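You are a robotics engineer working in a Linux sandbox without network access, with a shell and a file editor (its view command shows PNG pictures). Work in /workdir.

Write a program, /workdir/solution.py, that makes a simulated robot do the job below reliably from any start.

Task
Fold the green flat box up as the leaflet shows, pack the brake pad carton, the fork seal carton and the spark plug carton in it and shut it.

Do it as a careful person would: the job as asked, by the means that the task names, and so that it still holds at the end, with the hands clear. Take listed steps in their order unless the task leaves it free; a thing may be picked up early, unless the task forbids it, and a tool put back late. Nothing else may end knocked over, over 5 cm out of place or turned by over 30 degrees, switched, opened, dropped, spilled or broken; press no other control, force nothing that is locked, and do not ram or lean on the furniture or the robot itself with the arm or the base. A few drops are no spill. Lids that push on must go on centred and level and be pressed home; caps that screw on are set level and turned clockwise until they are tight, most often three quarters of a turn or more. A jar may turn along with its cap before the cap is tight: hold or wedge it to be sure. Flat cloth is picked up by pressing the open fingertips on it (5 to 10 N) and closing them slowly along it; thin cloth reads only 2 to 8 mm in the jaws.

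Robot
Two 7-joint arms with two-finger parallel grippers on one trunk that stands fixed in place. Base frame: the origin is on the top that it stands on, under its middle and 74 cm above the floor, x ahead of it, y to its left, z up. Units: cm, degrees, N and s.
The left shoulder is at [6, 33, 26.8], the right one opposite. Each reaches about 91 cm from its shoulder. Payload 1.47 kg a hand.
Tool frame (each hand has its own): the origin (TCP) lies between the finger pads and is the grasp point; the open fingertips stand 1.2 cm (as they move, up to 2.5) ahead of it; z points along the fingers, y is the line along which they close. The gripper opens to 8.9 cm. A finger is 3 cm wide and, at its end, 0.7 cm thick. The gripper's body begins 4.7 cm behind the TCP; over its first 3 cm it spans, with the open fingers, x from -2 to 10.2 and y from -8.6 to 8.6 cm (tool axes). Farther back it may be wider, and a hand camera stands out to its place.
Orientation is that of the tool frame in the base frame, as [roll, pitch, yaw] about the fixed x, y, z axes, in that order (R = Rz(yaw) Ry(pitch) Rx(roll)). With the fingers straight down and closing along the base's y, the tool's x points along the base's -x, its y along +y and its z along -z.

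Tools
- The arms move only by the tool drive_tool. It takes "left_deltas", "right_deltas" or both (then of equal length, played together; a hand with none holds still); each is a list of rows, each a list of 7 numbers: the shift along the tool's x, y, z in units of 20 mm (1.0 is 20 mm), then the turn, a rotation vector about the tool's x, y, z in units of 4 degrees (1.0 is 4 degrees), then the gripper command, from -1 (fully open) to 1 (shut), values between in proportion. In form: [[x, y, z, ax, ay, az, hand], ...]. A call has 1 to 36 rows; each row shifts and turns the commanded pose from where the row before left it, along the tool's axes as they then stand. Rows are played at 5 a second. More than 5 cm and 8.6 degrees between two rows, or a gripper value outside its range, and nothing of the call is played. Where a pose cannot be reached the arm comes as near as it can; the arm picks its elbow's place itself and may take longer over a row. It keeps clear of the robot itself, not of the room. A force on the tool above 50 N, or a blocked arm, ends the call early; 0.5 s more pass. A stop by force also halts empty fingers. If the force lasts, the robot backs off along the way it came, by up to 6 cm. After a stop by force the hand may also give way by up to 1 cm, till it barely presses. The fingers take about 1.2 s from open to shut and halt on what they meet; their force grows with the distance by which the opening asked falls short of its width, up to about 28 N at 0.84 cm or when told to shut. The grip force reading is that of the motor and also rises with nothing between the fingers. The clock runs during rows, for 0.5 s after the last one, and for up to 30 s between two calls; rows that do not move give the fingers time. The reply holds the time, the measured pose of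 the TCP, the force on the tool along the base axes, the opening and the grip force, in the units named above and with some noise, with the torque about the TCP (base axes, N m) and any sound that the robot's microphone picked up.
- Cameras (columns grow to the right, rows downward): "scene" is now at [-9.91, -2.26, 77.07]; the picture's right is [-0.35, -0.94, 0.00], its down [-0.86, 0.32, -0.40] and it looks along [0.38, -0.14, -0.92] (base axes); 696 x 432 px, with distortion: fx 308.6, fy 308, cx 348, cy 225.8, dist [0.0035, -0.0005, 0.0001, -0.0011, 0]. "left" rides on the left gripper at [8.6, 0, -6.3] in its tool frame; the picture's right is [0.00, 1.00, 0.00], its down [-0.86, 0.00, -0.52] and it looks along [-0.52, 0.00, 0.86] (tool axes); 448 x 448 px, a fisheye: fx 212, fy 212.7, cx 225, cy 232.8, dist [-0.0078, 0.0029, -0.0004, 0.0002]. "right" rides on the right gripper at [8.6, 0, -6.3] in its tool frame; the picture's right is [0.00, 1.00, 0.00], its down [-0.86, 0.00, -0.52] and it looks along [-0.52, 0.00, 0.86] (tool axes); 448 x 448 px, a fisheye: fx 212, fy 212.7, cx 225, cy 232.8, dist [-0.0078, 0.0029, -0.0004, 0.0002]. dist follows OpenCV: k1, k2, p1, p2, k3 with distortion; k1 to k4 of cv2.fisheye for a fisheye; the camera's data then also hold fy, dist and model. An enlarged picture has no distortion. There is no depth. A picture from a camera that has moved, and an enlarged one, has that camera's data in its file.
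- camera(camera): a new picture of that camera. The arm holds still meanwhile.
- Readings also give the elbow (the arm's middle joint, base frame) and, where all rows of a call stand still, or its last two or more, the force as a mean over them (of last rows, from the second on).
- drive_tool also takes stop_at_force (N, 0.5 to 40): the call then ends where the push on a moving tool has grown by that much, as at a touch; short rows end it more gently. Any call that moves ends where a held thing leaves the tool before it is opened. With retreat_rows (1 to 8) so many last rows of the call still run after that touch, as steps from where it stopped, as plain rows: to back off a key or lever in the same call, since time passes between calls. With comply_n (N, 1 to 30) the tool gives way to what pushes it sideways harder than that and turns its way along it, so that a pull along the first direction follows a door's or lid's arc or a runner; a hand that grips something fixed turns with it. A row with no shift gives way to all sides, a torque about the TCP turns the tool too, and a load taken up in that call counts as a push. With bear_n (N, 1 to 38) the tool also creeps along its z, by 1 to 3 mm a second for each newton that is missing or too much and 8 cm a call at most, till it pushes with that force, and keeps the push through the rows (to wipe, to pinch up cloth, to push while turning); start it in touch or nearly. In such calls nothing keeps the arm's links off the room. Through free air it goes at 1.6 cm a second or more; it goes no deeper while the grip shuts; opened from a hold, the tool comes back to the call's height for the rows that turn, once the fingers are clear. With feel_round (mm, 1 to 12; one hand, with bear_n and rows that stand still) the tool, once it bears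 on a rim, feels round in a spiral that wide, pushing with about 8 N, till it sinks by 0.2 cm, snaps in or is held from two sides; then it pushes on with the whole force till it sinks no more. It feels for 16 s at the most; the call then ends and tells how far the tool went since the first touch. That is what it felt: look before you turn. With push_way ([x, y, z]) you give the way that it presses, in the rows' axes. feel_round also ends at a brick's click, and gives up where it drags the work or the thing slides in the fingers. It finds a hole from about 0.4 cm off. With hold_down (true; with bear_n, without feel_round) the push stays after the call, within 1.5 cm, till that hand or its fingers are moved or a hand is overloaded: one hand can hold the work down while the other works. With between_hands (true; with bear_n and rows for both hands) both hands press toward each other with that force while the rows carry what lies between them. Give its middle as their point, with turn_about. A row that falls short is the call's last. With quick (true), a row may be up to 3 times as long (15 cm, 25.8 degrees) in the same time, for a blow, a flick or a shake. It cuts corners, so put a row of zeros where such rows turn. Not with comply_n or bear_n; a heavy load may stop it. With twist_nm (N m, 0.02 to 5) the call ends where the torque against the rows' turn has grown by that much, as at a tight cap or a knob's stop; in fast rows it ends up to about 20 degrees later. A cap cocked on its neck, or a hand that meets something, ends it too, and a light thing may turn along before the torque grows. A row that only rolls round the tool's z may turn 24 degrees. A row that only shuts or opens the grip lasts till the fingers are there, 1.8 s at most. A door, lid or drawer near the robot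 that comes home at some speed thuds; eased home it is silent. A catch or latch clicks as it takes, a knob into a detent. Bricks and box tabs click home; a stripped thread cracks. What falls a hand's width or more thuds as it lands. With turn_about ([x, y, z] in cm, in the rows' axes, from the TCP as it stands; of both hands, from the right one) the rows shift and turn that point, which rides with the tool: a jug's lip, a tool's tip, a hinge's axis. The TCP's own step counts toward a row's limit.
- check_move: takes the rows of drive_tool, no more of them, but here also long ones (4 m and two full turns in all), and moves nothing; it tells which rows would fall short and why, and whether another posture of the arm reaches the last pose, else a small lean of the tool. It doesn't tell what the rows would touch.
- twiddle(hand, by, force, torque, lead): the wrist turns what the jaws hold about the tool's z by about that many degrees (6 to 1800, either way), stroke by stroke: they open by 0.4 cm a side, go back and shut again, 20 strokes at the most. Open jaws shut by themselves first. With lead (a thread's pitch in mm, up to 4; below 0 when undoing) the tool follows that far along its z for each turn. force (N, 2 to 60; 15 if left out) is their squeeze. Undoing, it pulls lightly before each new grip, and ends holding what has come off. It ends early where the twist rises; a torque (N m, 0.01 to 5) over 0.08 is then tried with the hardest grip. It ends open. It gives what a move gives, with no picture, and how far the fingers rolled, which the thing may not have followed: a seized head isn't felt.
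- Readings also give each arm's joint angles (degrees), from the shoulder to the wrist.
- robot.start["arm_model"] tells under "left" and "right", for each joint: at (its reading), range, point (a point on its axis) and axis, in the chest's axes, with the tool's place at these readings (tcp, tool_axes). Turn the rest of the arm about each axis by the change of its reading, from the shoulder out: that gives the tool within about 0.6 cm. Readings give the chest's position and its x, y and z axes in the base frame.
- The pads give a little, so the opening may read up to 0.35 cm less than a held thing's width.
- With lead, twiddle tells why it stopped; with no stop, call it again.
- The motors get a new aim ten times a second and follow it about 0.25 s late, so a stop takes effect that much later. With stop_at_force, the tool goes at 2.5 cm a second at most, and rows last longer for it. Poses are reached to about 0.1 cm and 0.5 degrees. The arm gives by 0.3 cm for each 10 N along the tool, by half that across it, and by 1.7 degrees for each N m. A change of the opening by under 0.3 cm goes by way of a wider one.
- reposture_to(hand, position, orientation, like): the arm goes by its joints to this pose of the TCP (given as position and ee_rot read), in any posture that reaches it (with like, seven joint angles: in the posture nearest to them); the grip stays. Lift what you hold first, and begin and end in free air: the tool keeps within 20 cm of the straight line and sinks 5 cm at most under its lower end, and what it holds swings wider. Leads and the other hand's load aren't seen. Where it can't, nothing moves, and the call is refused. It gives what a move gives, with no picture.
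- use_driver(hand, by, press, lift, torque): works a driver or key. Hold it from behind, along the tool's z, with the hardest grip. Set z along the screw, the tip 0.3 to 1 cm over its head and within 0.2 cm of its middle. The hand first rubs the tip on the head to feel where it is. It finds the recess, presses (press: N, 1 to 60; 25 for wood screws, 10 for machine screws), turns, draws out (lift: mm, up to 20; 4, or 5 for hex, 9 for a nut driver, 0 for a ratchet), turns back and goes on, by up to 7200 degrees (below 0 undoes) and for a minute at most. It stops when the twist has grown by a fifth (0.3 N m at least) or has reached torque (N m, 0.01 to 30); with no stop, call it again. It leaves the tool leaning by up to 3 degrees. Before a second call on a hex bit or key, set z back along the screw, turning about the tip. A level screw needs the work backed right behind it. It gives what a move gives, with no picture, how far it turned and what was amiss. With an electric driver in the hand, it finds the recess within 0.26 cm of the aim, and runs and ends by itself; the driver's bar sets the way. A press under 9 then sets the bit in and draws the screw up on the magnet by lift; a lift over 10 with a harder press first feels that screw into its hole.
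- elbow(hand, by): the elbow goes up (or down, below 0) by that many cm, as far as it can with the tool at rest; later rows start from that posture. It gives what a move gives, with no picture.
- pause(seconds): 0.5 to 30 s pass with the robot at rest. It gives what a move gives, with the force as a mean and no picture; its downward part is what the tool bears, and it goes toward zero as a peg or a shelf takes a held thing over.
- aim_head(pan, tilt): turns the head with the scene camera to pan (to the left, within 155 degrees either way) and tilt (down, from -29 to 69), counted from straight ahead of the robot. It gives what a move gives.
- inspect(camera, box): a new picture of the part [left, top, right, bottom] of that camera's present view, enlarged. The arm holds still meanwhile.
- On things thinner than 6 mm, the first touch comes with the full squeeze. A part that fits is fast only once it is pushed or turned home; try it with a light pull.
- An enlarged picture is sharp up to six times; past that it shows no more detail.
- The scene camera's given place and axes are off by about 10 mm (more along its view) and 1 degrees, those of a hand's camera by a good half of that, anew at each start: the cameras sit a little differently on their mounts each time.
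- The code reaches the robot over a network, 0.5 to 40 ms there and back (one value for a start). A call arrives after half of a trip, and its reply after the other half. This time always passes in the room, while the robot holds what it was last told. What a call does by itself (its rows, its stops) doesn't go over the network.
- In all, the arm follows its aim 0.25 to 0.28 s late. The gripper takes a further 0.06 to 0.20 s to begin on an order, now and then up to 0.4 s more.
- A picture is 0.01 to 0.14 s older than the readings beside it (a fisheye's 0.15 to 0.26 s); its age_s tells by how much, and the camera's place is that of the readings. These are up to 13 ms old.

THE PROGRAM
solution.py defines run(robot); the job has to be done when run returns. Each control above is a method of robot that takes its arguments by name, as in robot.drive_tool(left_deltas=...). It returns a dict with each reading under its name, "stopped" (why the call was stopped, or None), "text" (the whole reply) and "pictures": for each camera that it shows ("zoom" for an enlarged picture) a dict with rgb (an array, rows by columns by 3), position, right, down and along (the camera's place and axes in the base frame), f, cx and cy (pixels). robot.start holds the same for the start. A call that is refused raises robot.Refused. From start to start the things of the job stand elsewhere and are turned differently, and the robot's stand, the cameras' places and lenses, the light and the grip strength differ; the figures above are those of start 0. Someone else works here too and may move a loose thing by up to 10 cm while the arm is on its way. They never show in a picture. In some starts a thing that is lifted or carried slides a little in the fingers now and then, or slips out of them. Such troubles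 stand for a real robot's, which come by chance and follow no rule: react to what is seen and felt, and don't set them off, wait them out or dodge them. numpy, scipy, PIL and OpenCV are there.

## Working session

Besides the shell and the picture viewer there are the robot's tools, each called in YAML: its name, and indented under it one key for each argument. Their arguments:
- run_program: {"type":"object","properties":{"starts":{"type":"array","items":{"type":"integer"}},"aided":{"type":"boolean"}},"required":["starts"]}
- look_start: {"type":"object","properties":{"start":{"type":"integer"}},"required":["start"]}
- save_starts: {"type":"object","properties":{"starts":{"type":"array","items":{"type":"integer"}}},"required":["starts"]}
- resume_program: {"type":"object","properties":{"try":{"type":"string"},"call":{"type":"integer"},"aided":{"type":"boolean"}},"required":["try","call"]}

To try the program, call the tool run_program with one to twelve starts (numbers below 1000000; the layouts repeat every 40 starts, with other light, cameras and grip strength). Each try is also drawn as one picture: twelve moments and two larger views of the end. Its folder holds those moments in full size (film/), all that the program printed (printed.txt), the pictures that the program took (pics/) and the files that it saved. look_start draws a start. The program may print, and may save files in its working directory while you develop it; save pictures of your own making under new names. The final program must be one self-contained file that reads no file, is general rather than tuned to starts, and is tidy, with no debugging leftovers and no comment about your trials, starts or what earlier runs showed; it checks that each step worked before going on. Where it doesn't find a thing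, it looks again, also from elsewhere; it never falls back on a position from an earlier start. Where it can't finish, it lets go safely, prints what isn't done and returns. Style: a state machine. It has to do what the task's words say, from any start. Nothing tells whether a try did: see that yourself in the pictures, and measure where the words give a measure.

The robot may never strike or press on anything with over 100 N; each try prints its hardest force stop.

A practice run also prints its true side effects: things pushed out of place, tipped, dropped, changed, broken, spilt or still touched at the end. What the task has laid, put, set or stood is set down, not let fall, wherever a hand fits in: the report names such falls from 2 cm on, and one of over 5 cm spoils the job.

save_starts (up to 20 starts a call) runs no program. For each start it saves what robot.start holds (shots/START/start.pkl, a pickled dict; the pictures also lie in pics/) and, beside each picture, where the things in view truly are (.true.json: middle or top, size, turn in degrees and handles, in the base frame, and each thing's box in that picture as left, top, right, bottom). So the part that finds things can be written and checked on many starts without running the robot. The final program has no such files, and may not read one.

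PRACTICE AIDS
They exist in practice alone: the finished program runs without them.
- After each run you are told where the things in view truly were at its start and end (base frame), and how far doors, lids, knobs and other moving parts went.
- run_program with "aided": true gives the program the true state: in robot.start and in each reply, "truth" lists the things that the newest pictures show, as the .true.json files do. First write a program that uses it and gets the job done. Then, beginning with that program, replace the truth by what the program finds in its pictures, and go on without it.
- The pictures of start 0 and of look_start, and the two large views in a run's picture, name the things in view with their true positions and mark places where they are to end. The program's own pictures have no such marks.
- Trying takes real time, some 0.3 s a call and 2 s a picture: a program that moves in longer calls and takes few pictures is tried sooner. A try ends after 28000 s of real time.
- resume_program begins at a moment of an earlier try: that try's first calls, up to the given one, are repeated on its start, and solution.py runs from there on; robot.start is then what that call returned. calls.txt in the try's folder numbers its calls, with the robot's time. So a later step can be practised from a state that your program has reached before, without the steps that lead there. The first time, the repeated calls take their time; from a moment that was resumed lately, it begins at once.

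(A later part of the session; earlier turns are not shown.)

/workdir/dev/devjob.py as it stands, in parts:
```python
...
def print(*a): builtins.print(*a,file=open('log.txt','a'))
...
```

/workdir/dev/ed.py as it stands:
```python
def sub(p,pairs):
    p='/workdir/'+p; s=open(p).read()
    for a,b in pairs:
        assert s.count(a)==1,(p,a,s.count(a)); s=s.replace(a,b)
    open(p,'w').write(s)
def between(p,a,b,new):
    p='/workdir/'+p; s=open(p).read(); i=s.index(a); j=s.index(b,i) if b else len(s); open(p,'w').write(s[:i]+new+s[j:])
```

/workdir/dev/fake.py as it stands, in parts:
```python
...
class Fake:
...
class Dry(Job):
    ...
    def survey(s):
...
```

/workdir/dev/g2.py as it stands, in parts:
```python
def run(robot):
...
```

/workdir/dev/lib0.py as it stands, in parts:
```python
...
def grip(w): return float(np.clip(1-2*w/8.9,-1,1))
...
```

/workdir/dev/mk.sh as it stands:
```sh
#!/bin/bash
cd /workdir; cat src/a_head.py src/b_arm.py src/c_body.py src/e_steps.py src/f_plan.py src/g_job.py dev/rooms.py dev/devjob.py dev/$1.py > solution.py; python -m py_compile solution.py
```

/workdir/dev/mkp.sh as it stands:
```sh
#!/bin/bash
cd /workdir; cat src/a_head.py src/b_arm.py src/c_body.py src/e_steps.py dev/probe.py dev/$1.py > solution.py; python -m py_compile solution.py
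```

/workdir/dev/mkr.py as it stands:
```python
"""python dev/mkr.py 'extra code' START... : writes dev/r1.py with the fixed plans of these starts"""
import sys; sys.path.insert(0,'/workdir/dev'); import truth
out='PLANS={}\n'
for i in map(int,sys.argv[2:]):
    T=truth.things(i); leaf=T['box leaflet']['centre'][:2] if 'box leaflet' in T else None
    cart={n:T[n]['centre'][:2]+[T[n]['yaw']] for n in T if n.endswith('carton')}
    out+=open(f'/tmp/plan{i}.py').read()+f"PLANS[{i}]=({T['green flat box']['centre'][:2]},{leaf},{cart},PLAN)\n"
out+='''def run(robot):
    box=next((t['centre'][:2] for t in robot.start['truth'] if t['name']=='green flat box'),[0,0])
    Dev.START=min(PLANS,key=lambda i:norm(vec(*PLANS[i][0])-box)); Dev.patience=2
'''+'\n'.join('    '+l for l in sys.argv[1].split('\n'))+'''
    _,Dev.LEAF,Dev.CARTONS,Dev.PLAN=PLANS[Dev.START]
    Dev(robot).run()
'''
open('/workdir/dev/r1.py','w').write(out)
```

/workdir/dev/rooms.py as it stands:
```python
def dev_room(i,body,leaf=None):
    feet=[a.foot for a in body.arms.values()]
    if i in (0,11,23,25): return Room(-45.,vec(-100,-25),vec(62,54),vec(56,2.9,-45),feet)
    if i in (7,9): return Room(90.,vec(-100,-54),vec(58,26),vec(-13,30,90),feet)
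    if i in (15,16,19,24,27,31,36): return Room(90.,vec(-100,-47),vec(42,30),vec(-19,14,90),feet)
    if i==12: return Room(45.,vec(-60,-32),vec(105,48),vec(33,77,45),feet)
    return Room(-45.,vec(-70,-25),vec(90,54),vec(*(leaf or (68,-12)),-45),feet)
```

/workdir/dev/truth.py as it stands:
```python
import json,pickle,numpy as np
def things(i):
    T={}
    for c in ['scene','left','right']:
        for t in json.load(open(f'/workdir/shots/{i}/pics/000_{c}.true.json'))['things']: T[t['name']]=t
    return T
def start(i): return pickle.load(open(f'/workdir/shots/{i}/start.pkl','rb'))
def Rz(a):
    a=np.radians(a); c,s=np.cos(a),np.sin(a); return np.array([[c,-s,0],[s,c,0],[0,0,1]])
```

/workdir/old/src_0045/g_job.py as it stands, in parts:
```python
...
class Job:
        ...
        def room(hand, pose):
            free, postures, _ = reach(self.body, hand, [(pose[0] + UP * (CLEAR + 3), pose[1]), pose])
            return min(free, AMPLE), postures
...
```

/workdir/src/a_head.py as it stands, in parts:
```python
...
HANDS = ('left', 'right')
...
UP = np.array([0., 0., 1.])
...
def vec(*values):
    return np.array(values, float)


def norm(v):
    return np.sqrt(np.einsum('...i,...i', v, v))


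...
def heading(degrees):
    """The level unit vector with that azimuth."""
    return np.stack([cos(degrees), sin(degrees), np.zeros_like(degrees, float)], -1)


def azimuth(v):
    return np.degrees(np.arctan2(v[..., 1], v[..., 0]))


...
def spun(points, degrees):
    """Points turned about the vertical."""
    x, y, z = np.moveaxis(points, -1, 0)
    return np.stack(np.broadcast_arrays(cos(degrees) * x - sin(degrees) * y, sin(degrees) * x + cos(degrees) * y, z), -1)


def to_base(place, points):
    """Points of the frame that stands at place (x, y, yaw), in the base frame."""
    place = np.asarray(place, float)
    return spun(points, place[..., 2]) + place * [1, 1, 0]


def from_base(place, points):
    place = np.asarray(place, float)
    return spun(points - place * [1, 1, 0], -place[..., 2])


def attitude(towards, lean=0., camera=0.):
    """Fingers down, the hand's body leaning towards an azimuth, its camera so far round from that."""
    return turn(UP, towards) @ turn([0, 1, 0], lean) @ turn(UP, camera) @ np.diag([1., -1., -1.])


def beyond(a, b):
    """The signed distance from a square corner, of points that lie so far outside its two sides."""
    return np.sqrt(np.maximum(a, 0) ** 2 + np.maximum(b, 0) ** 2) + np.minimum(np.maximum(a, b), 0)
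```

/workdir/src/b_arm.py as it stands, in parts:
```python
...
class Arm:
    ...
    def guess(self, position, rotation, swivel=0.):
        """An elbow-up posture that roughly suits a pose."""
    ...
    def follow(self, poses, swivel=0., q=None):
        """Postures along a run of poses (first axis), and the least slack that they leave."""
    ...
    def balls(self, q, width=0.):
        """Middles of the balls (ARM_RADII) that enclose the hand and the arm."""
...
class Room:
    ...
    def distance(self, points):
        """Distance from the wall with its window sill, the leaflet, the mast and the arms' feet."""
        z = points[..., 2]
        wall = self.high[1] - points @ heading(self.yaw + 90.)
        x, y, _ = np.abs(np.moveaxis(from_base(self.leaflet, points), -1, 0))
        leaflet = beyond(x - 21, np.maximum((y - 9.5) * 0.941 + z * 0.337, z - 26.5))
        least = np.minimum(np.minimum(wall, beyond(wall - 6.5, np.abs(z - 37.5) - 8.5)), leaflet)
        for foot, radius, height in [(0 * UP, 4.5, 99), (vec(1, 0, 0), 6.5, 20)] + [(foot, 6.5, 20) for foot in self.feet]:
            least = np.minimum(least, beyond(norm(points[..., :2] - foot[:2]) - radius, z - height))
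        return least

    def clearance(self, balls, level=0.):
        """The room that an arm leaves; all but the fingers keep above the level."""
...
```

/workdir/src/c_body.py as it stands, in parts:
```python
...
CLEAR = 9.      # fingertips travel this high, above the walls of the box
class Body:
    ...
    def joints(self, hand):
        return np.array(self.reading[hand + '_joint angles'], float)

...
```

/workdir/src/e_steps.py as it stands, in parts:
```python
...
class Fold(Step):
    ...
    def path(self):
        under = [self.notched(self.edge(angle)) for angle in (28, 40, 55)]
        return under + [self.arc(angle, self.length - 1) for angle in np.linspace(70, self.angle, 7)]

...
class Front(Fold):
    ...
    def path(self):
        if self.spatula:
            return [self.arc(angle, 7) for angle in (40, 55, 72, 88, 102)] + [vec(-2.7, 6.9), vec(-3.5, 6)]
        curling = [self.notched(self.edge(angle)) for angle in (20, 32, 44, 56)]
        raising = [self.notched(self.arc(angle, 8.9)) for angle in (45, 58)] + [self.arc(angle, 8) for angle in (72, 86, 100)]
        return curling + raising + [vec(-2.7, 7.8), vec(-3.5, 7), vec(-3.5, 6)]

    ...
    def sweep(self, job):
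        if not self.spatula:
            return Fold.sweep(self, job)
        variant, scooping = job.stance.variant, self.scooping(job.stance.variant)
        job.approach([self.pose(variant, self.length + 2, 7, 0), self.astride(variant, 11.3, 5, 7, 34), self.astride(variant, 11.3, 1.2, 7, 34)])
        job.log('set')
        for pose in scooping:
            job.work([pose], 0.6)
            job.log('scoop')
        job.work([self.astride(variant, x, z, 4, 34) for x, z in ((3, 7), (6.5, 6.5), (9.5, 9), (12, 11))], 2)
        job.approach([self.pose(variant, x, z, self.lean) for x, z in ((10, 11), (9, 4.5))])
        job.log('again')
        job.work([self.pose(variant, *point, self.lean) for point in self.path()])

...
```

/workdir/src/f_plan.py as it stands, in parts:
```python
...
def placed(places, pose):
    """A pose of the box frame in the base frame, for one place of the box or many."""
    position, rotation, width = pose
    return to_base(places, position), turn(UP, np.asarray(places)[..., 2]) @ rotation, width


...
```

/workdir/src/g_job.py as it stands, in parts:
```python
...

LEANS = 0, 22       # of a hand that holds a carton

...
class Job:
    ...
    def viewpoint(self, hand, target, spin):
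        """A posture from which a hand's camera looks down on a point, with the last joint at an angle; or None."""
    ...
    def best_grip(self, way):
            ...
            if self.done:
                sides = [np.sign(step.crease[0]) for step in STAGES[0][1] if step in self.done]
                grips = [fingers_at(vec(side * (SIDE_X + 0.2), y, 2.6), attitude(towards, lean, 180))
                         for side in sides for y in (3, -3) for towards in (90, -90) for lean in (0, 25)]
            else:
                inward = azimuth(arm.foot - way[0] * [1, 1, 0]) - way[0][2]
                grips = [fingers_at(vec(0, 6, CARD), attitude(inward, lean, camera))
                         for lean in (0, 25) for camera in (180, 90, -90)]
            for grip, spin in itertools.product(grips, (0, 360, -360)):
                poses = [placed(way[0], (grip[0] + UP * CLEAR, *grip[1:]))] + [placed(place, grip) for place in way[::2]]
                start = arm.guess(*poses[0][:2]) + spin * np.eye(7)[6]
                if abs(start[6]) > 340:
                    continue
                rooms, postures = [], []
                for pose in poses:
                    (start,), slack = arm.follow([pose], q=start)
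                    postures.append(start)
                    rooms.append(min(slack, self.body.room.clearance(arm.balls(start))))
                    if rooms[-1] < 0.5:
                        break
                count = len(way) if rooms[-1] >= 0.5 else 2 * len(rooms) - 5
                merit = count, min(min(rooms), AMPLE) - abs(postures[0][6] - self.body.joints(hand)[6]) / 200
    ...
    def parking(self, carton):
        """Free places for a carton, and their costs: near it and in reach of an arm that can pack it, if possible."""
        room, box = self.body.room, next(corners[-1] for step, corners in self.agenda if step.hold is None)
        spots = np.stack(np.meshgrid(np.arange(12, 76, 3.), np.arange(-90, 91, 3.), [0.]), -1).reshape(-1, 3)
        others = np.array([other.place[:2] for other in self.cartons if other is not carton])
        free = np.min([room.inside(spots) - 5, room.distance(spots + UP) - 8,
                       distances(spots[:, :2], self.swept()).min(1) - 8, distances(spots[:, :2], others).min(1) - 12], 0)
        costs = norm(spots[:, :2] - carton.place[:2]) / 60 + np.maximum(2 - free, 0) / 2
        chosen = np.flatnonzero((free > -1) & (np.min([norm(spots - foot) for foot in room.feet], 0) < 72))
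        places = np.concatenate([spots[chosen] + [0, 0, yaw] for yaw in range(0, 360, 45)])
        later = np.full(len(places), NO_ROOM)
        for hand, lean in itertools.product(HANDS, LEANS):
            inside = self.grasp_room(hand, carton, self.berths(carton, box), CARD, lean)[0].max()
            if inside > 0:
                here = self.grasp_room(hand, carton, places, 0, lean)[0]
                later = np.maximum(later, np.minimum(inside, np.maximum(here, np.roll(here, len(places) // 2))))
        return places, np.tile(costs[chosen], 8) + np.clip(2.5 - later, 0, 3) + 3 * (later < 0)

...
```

```bash
cd /workdir; export OMP_NUM_THREADS=1 OPENBLAS_NUM_THREADS=1; python - <<'E'
import sys; sys.path.insert(0,'dev')
from ed import *
sub('src/b_arm.py',[("""        z = points[..., 2]
        wall = self.high[1] - points @ heading(self.yaw + 90.)
        x, y, _ = np.abs(np.moveaxis(from_base(self.leaflet, points), -1, 0))
        leaflet = beyond(x - 21, np.maximum((y - 9.5) * 0.941 + z * 0.337, z - 26.5))
        least = np.minimum(np.minimum(wall, beyond(wall - 6.5, np.abs(z - 37.5) - 8.5)), leaflet)
        for foot, radius, height in [(0 * UP, 4.5, 99), (vec(1, 0, 0), 6.5, 20)] + [(foot, 6.5, 20) for foot in self.feet]:
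            least = np.minimum(least, beyond(norm(points[..., :2] - foot[:2]) - radius, z - height))
        return least
""","""        x, y, z = np.moveaxis(points, -1, 0)
        wall = self.high[1] - points @ heading(self.yaw + 90.)
        sill = beyond(wall - 6.5, np.abs(z - 37.5) - 8.5)
        across, deep, _ = np.abs(np.moveaxis(from_base(self.leaflet, points), -1, 0))
        leaflet = beyond(across - 21, np.maximum((deep - 9.5) * 0.941 + z * 0.337, z - 26.5))
        pole = np.hypot(0.965 * x + 0.26 * np.maximum(z - 8, 0), y) - 2.5
        plate = beyond(beyond(np.abs(x + 2.5) - 9.5, np.abs(y) - 3), np.abs(z - 9.2) - 1.3)
        feet = [beyond(np.hypot(x - foot[0], y - foot[1]) - 6.4, z - 20) for foot in self.feet]
        return np.min([wall, sill, leaflet, pole, plate, beyond(np.hypot(x, y) - 4.8, z - 8), *feet], 0)
""")])
E
cat > /tmp/d3.py <<'E'
import sys; sys.path.insert(0,'/workdir/dev')
from fake import *
r=Fake(8); j=Dry(r); j.i=8; os.environ['FIX']='1'; j.survey(); j.place=vec(33,-39,-42)
np.set_printoptions(precision=1)
for hand in HANDS:
    arm=j.body.arms[hand]; target=to_base(j.place,vec(0,17,0))
    shares, swings = (part.ravel() for part in np.meshgrid((0, 0.1, 0.2, 0.3, 0.4, -0.2), (0, 12)))
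    spots = arm.foot + spun((target - arm.foot) * (1 - shares[:, None]), swings) + 21 * UP
    (postures,), slack = arm.follow([(spots, attitude(azimuth(spots - arm.foot) + 180))])
    print(spots,postures,slack, j.body.room.clearance(j.body.balls(hand, postures), j.body.level), j.viewpoint(hand,target,0))
E
python /tmp/d3.py; cat /tmp/p8.log /tmp/p33.log; cat /tmp/d2.py
```

```text
[[ 44.4 -26.4  21. ]
 [ 40.5 -20.4  21. ]
 [ 36.7 -14.5  21. ]
 [ 32.9  -8.6  21. ]
 [ 29.   -2.6  21. ]
 [ 52.1 -38.2  21. ]
 [ 55.9 -17.1  21. ]
 [ 50.9 -12.1  21. ]
 [ 45.9  -7.1  21. ]
 [ 40.9  -2.1  21. ]
 [ 35.9   3.   21. ]
 [ 65.9 -27.1  21. ]] [[  57.1   63.3    0.    22.7   -0.    92.9 -180. ]
 [  57.1   34.7    0.    71.7   -0.    73.6 -180. ]
 [  57.1   19.1    0.    95.2   -0.    65.6 -180. ]
 [  57.1    5.7   -0.   113.1   -0.    61.1 -180. ]
 [  57.1   -7.4   -0.   128.2   -0.    59.3 -180. ]
 [  57.1   63.1    0.1   29.4   -0.1   85.6 -180. ]
 [  45.1   63.3    0.    22.7   -0.    92.9 -180. ]
 [  45.1   34.7    0.    71.7   -0.    73.6 -180. ]
 [  45.1   19.1    0.    95.2   -0.    65.6 -180. ]
 [  45.1    5.7   -0.   113.1   -0.    61.1 -180. ]
 [  45.1   -7.4   -0.   128.2   -0.    59.3 -180. ]
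 [  45.1   63.1    0.1   29.4   -0.1   85.6 -180. ]] [-10.7  -3.   -3.   -3.   -3.  -23.9 -10.7  -3.   -3.   -3.   -3.  -23.9] [12.2 14.3 13.9 13.3 12.4 12.2  4.5  4.5  7.7 12.  12.2  3.2] None
[[ 44.4 -26.4  21. ]
 [ 40.5 -27.   21. ]
 [ 36.7 -27.7  21. ]
 [ 32.9 -28.4  21. ]
 [ 29.  -29.   21. ]
 [ 52.1 -25.   21. ]
 [ 42.2 -18.5  21. ]
 [ 38.5 -20.   21. ]
 [ 34.9 -21.4  21. ]
 [ 31.3 -22.9  21. ]
 [ 27.7 -24.3  21. ]
 [ 49.4 -15.6  21. ]] [[   9.8  -14.2   -0.   134.8    0.    59.3 -180. ]
 [   9.8  -22.1   -0.   141.8    0.    60.3 -180. ]
 [   9.8  -30.6   -0.   148.2    0.    62.4 -180. ]
 [   9.8  -39.9   -0.   154.1    0.    65.8 -180. ]
 [   9.8  -50.2   -0.   159.3    0.    70.8 -180. ]
 [   9.8    0.6   -0.   119.3   -0.    60.1 -180. ]
 [  21.8  -14.2   -0.   134.8    0.    59.3 -180. ]
 [  21.8  -22.1   -0.   141.8    0.    60.3 -180. ]
 [  21.8  -30.6   -0.   148.2    0.    62.4 -180. ]
 [  21.8  -39.9   -0.   154.1    0.    65.8 -180. ]
 [  21.8  -50.2   -0.   159.3    0.    70.8 -180. ]
 [  21.8    0.6   -0.   119.3   -0.    60.1 -180. ]] [-3. -3. -3. -3. -3. -3. -3. -3. -3. -3. -3. -3.] [14.3 14.3 12.2  8.4  4.5 14.2 14.3 14.3 12.2  8.4  4.5 10.8] None
import sys; sys.path.insert(0,'/workdir/dev')
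import fake; from fake import *
old=Job.park
def park(s,c):
    try: return old(s,c)
    except Trouble as e:
        pl,co=s.parking(c); places=c.place+np.outer(np.arange(0,360,c.symmetry),UP)
        print(s.i,c.name,c.place,'spots',len(pl)//8,{(h[0],l):s.grasp_room(h,c,places,0,l)[0].round(1).tolist() for h in HANDS for l in LEANS},'dist',s.body.room.distance(c.place*[1,1,0]).round(1),'box',s.place,[x.place for x in s.cartons],flush=True); raise
Job.park=park
for i in map(int,sys.argv[1:]):
    r=Fake(i); j=Dry(r); j.i=i; j.run()
```

```bash
cd /workdir; export OMP_NUM_THREADS=1 OPENBLAS_NUM_THREADS=1; sed -i 's/attitude(azimuth(spots - arm.foot) + 180))\])/attitude(azimuth(spots - arm.foot)))])/' src/g_job.py; python /tmp/d3.py | tail -1 | tail -c 300; python -c "
import sys; sys.path.insert(0,'dev'); import truth
print(truth.start(0)['arm_model']['left']['range'])"; sleep 100; cat /tmp/p8.log /tmp/p33.log
```

```text
 [  21.8    0.6   -0.   119.3   -0.    60.1 -180. ]] [-3. -3. -3. -3. -3. -3. -3. -3. -3. -3. -3. -3.] [14.3 14.3 12.2  8.4  4.5 14.2 14.3 14.3 12.2  8.4  4.5 10.8] [  9.8 -14.2  -0.  134.8  -0.   59.3   0. ]
[[-175.0, 175.0], [-116.0, 118.0], [-175.0, 175.0], [-3.0, 181.0], [-175.0, 175.0], [-95.0, 178.0], [-175.0, 175.0]]
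start 8 [45.3, -57.2] -42.0 118s 1s
   -> [ 36. -42. -42.] (6) RS:r2.4
   -> [  39.  -39. -102.] (8) LS:l3.7 LFE:l3.3 RFE:r3.2 RBE:r3.6
   -> [ 33. -30. -12.] (15) LBE:l3.6 FW:r1.3 LLW:r4.2
   -> [  33.  -21. -122.] (17) RLW:r4.1 LF:r3.8 C:l4.2 L:r3.2
start 33 [48.3, -64.9] -75.0 96s 1s
   -> [ 36. -42. -75.] (9) LS:l3.7 RS:r3.7 RFE:r3.2
   -> [ 45. -33.  65.] (18) LFE:r3.8 LBE:r2.7 RBE:l3.6 FW:r1.5
   -> [ 51. -39.  85.] (5) LLW:r3.7 RLW:l4.0
   -> [  39.  -24. -185.] (15) LF:r3.8 C:l5.7 L:r3.8
```

```bash
cd /workdir; export OMP_NUM_THREADS=1 OPENBLAS_NUM_THREADS=1; python - <<'E'
import sys; sys.path.insert(0,'dev')
from ed import *
sub('src/g_job.py',[("LEANS = 0, 22       # of a hand that holds a carton","LEANS = 0, 22, 40   # of a hand that holds a carton; the last one does not fit into the box"),
("""        for hand, lean in itertools.product(HANDS, LEANS):
            inside =""","""        for hand, lean in itertools.product(HANDS, LEANS[:2]):
            inside ="""),
("""        for hand, lean in itertools.product(HANDS, LEANS):
            picks,""","""        for hand, lean in itertools.product(HANDS, LEANS[:2] if level or carton.boxed else LEANS):
            picks,"""),
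("""            for grip, spin in itertools.product(grips, (0, 360, -360)):
                poses = [placed(way[0], (grip[0] + UP * CLEAR, *grip[1:]))] + [placed(place, grip) for place in way[::2]]
                start = arm.guess(*poses[0][:2]) + spin * np.eye(7)[6]
                if abs(start[6]) > 340:
                    continue
""","""            for grip in grips:
                poses = [placed(way[0], (grip[0] + UP * CLEAR, *grip[1:]))] + [placed(place, grip) for place in way[::2]]
                start = arm.guess(*poses[0][:2])
""")])
E
rm -rf /tmp/ticket_*; python dev/mkr.py "Dev.patience=4; Dev.MAXTIME=2700
k=ticket('b%d'%Dev.START); Front.spatula=bool(k%2); print('ticket',k)" 8 33; dev/mk.sh r1; FIX=1 python dev/fake.py 8 33; sed -n 1,12p /dev/null
```

```text
start 8 [ 45. -57. -42.] chart 0s: f:r[39. 12.] s:r[18.  6.] b:l[ 12. -12.] ->[ 36. -42. -42.]. RS. ->[  39.  -39. -102.] LS. LFE RFE. RBE. ->[ 33. -30. -12.] LBE. FW. LLW. ->[  33.  -21. -122.] RLW. LF C f:l s:l b:l L. | done 12 robot 679s calls 299 cpu 29s []
start 33 [ 48. -65. -75.] chart 0s: f:r[36.  3.] s:r[18.  0.] b:r[33. 18.] ->[ 36. -42. -75.]. LS. RS. RFE ->[ 45. -33.  65.] LFE. LBE. RBE. FW. ->[ 51. -39.  85.] LLW. RLW. ->[  39.  -24. -185.] LF. C f:r s:l b:l L. | done 12 robot 688s calls 302 cpu 30s [('fold FW', 'right', 0.7, -5.9, 0.0, -88), ('slide LLW', 'left', -2.6, 15.2, 0.0, 77), ('slide LLW', 'right', 3.8, 7.6, 0.0, -43)]
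```

```bash
cd /workdir; export OMP_NUM_THREADS=1 OPENBLAS_NUM_THREADS=1; cat > /tmp/d4.py <<'E'
import sys; sys.path.insert(0,'/workdir/dev')
from fake import *
os.environ['FIX']='1'
r=Fake(33); j=Dry(r); j.i=33
def log(s,*t):
    if s.body.robot.tag=='fold FW': print(t,s.stance.worker,s.stance.variant,s.body.joints('left'),s.body.joints('right'))
Dry.log=log
j.run()
E
python /tmp/d4.py
```

```text
('first',) right 90 [ 61.  52.   0.  87.   0.  14. -90.] [ -8.  35.   0. 102.   0.  43. -73.]
('set',) right 90 [ 61.  52.   0.  87.   0.  14. -90.] [-12.  60.   2.  55.   6.  98. -77.]
('scoop',) right 90 [ 61.  52.   0.  87.   0.  14. -90.] [-12.  61.   2.  55.   6.  98. -77.]
('scoop',) right 90 [ 61.  52.   0.  87.   0.  14. -90.] [-12.  54.   3.  67.   6.  92. -77.]
('scoop',) right 90 [ 61.  52.   0.  87.   0.  14. -90.] [-12.  52.   3.  70.   6.  91. -77.]
('scoop',) right 90 [ 61.  52.   0.  87.   0.  14. -90.] [-12.  50.   3.  73.   6.  91. -77.]
('scoop',) right 90 [ 61.  52.   0.  87.   0.  14. -90.] [-12.  47.   3.  76.   7.  90. -76.]
('scoop',) right 90 [ 61.  52.   0.  87.   0.  14. -90.] [-12.  48.   3.  73.   7.  92. -76.]
('scoop',) right 90 [ 61.  52.   0.  87.   0.  14. -90.] [-12.  44.   3.  77.   7.  92. -76.]
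('scoop',) right 90 [ 61.  52.   0.  87.   0.  14. -90.] [-12.  40.   3.  82.   7.  91. -76.]
('scoop',) right 90 [ 61.  52.   0.  87.   0.  14. -90.] [-12.  37.   3.  87.   7.  89. -76.]
('scoop',) right 90 [ 61.  52.   0.  87.   0.  14. -90.] [-11.  34.   3.  91.   8.  88. -76.]
('again',) right 90 [ 61.  52.   0.  87.   0.  14. -90.] [-10. 106.   1. -35.   4. 127. -73.]
('shut',) right 90 [ 61.  52.   0.  87.   0.  14. -90.] [ -4. 139.  -2. -91.   2. 131. -67.]
('released',) right 90 [ 61.  52.   0.  87.   0.  14. -90.] [ -7. 111.   1. -61.   5. 143. -69.]
('up',) right 90 [ 61.  52.   0.  87.   0.  14. -90.] [ -7. 114.   7. -49.   8. 151. -66.]
('roll',) right 90 [ 61.  52.   0.  87.   0.  14. -90.] [ -8. 110.   7. -41.   8. 147. -68.]
('roll',) right 90 [ 61.  52.   0.  87.   0.  14. -90.] [ -7. 117.   5. -55.   7. 145. -68.]
('roll',) right 90 [ 61.  52.   0.  87.   0.  14. -90.] [ -6. 123.   3. -67.   5. 141. -68.]
('roll',) right 90 [ 61.  52.   0.  87.   0.  14. -90.] [ -5. 130.   1. -78.   3. 136. -68.]
('roll',) right 90 [ 61.  52.   0.  87.   0.  14. -90.] [ -5. 136.  -1. -86.   1. 130. -68.]
('roll',) right 90 [ 61.  52.   0.  87.   0.  14. -90.] [ -5. 138.  -1. -86.   1. 129. -68.]
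('roll',) right 90 [ 61.  52.   0.  87.   0.  14. -90.] [ -5. 139.  -1. -87.   1. 128. -68.]
('pinched',) right 90 [ 61.  52.   0.  87.   0.  14. -90.] [ -5. 138.  -1. -85.   1. 127. -69.]
('dragged',) right 90 [ 61.  52.   0.  87.   0.  14. -90.] [ -5. 138.  -1. -85.   1. 127. -69.]
('left True 14',) right 90 [ 61.  52.   0.  87.   0.  14. -90.] [ -5. 121.  -1. -81.   1. 140. -68.]
('top True 16',) right 90 [ 61.  52.   0.  87.   0.  14. -90.] [ -5. 132.  -1. -84.   1. 132. -68.]
```

```bash
cd /workdir; export OMP_NUM_THREADS=1 OPENBLAS_NUM_THREADS=1; python - <<'E'
import sys; sys.path.insert(0,'dev')
from ed import *
sub('src/e_steps.py',[("((3, 7), (6.5, 6.5), (9.5, 9), (12, 11))], 2)","((3, 7), (6.5, 6.5), (9.5, 8.5))], 2)")])
E
dev/mk.sh r1; FIX=1 python dev/fake.py 8 33; python /tmp/d4.py | sed -n 12,15p
```

```text
start 8 [ 45. -57. -42.] chart 0s: f:r[39. 12.] s:r[18.  6.] b:l[ 12. -12.] ->[ 36. -42. -42.]. RS. ->[  39.  -39. -102.] LS. LFE RFE. RBE. ->[ 33. -30. -12.] LBE. FW. LLW. ->[  33.  -21. -122.] RLW. LF C f:l s:l b:l L. | done 12 robot 678s calls 299 cpu 27s []
start 33 [ 48. -65. -75.] chart 0s: f:r[36.  3.] s:r[18.  0.] b:r[33. 18.] ->[ 36. -42. -75.]. LS. RS. RFE ->[ 45. -33.  65.] LFE. LBE. RBE. FW. ->[ 51. -39.  85.] LLW. RLW. ->[  39.  -24. -185.] LF. C f:r s:l b:l L. | done 12 robot 681s calls 301 cpu 31s []
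('scoop',) right 90 [ 61.  52.   0.  87.   0.  14. -90.] [-11.  34.   3.  91.   8.  88. -76.]
('again',) right 90 [ 61.  52.   0.  87.   0.  14. -90.] [-11.  42.   1.  81.   4.  74. -76.]
('shut',) right 90 [ 61.  52.   0.  87.   0.  14. -90.] [ -4.  12.   2. 136.  -1.  32. -67.]
('released',) right 90 [ 61.  52.   0.  87.   0.  14. -90.] [ -9.  19.   2. 106.   4.  68. -74.]
```

```bash
cd /workdir; export OMP_NUM_THREADS=1 OPENBLAS_NUM_THREADS=1; rm -f /tmp/chart*.pkl; rm -rf /tmp/ticket_*; cp -r src /tmp/src_snap; nohup nice python dev/fake.py 0 15 16 19 25 27 31 1 9 23 11 7 24 36 12 > /tmp/dry1.log 2>&1 &
```

```text
(no output)
```

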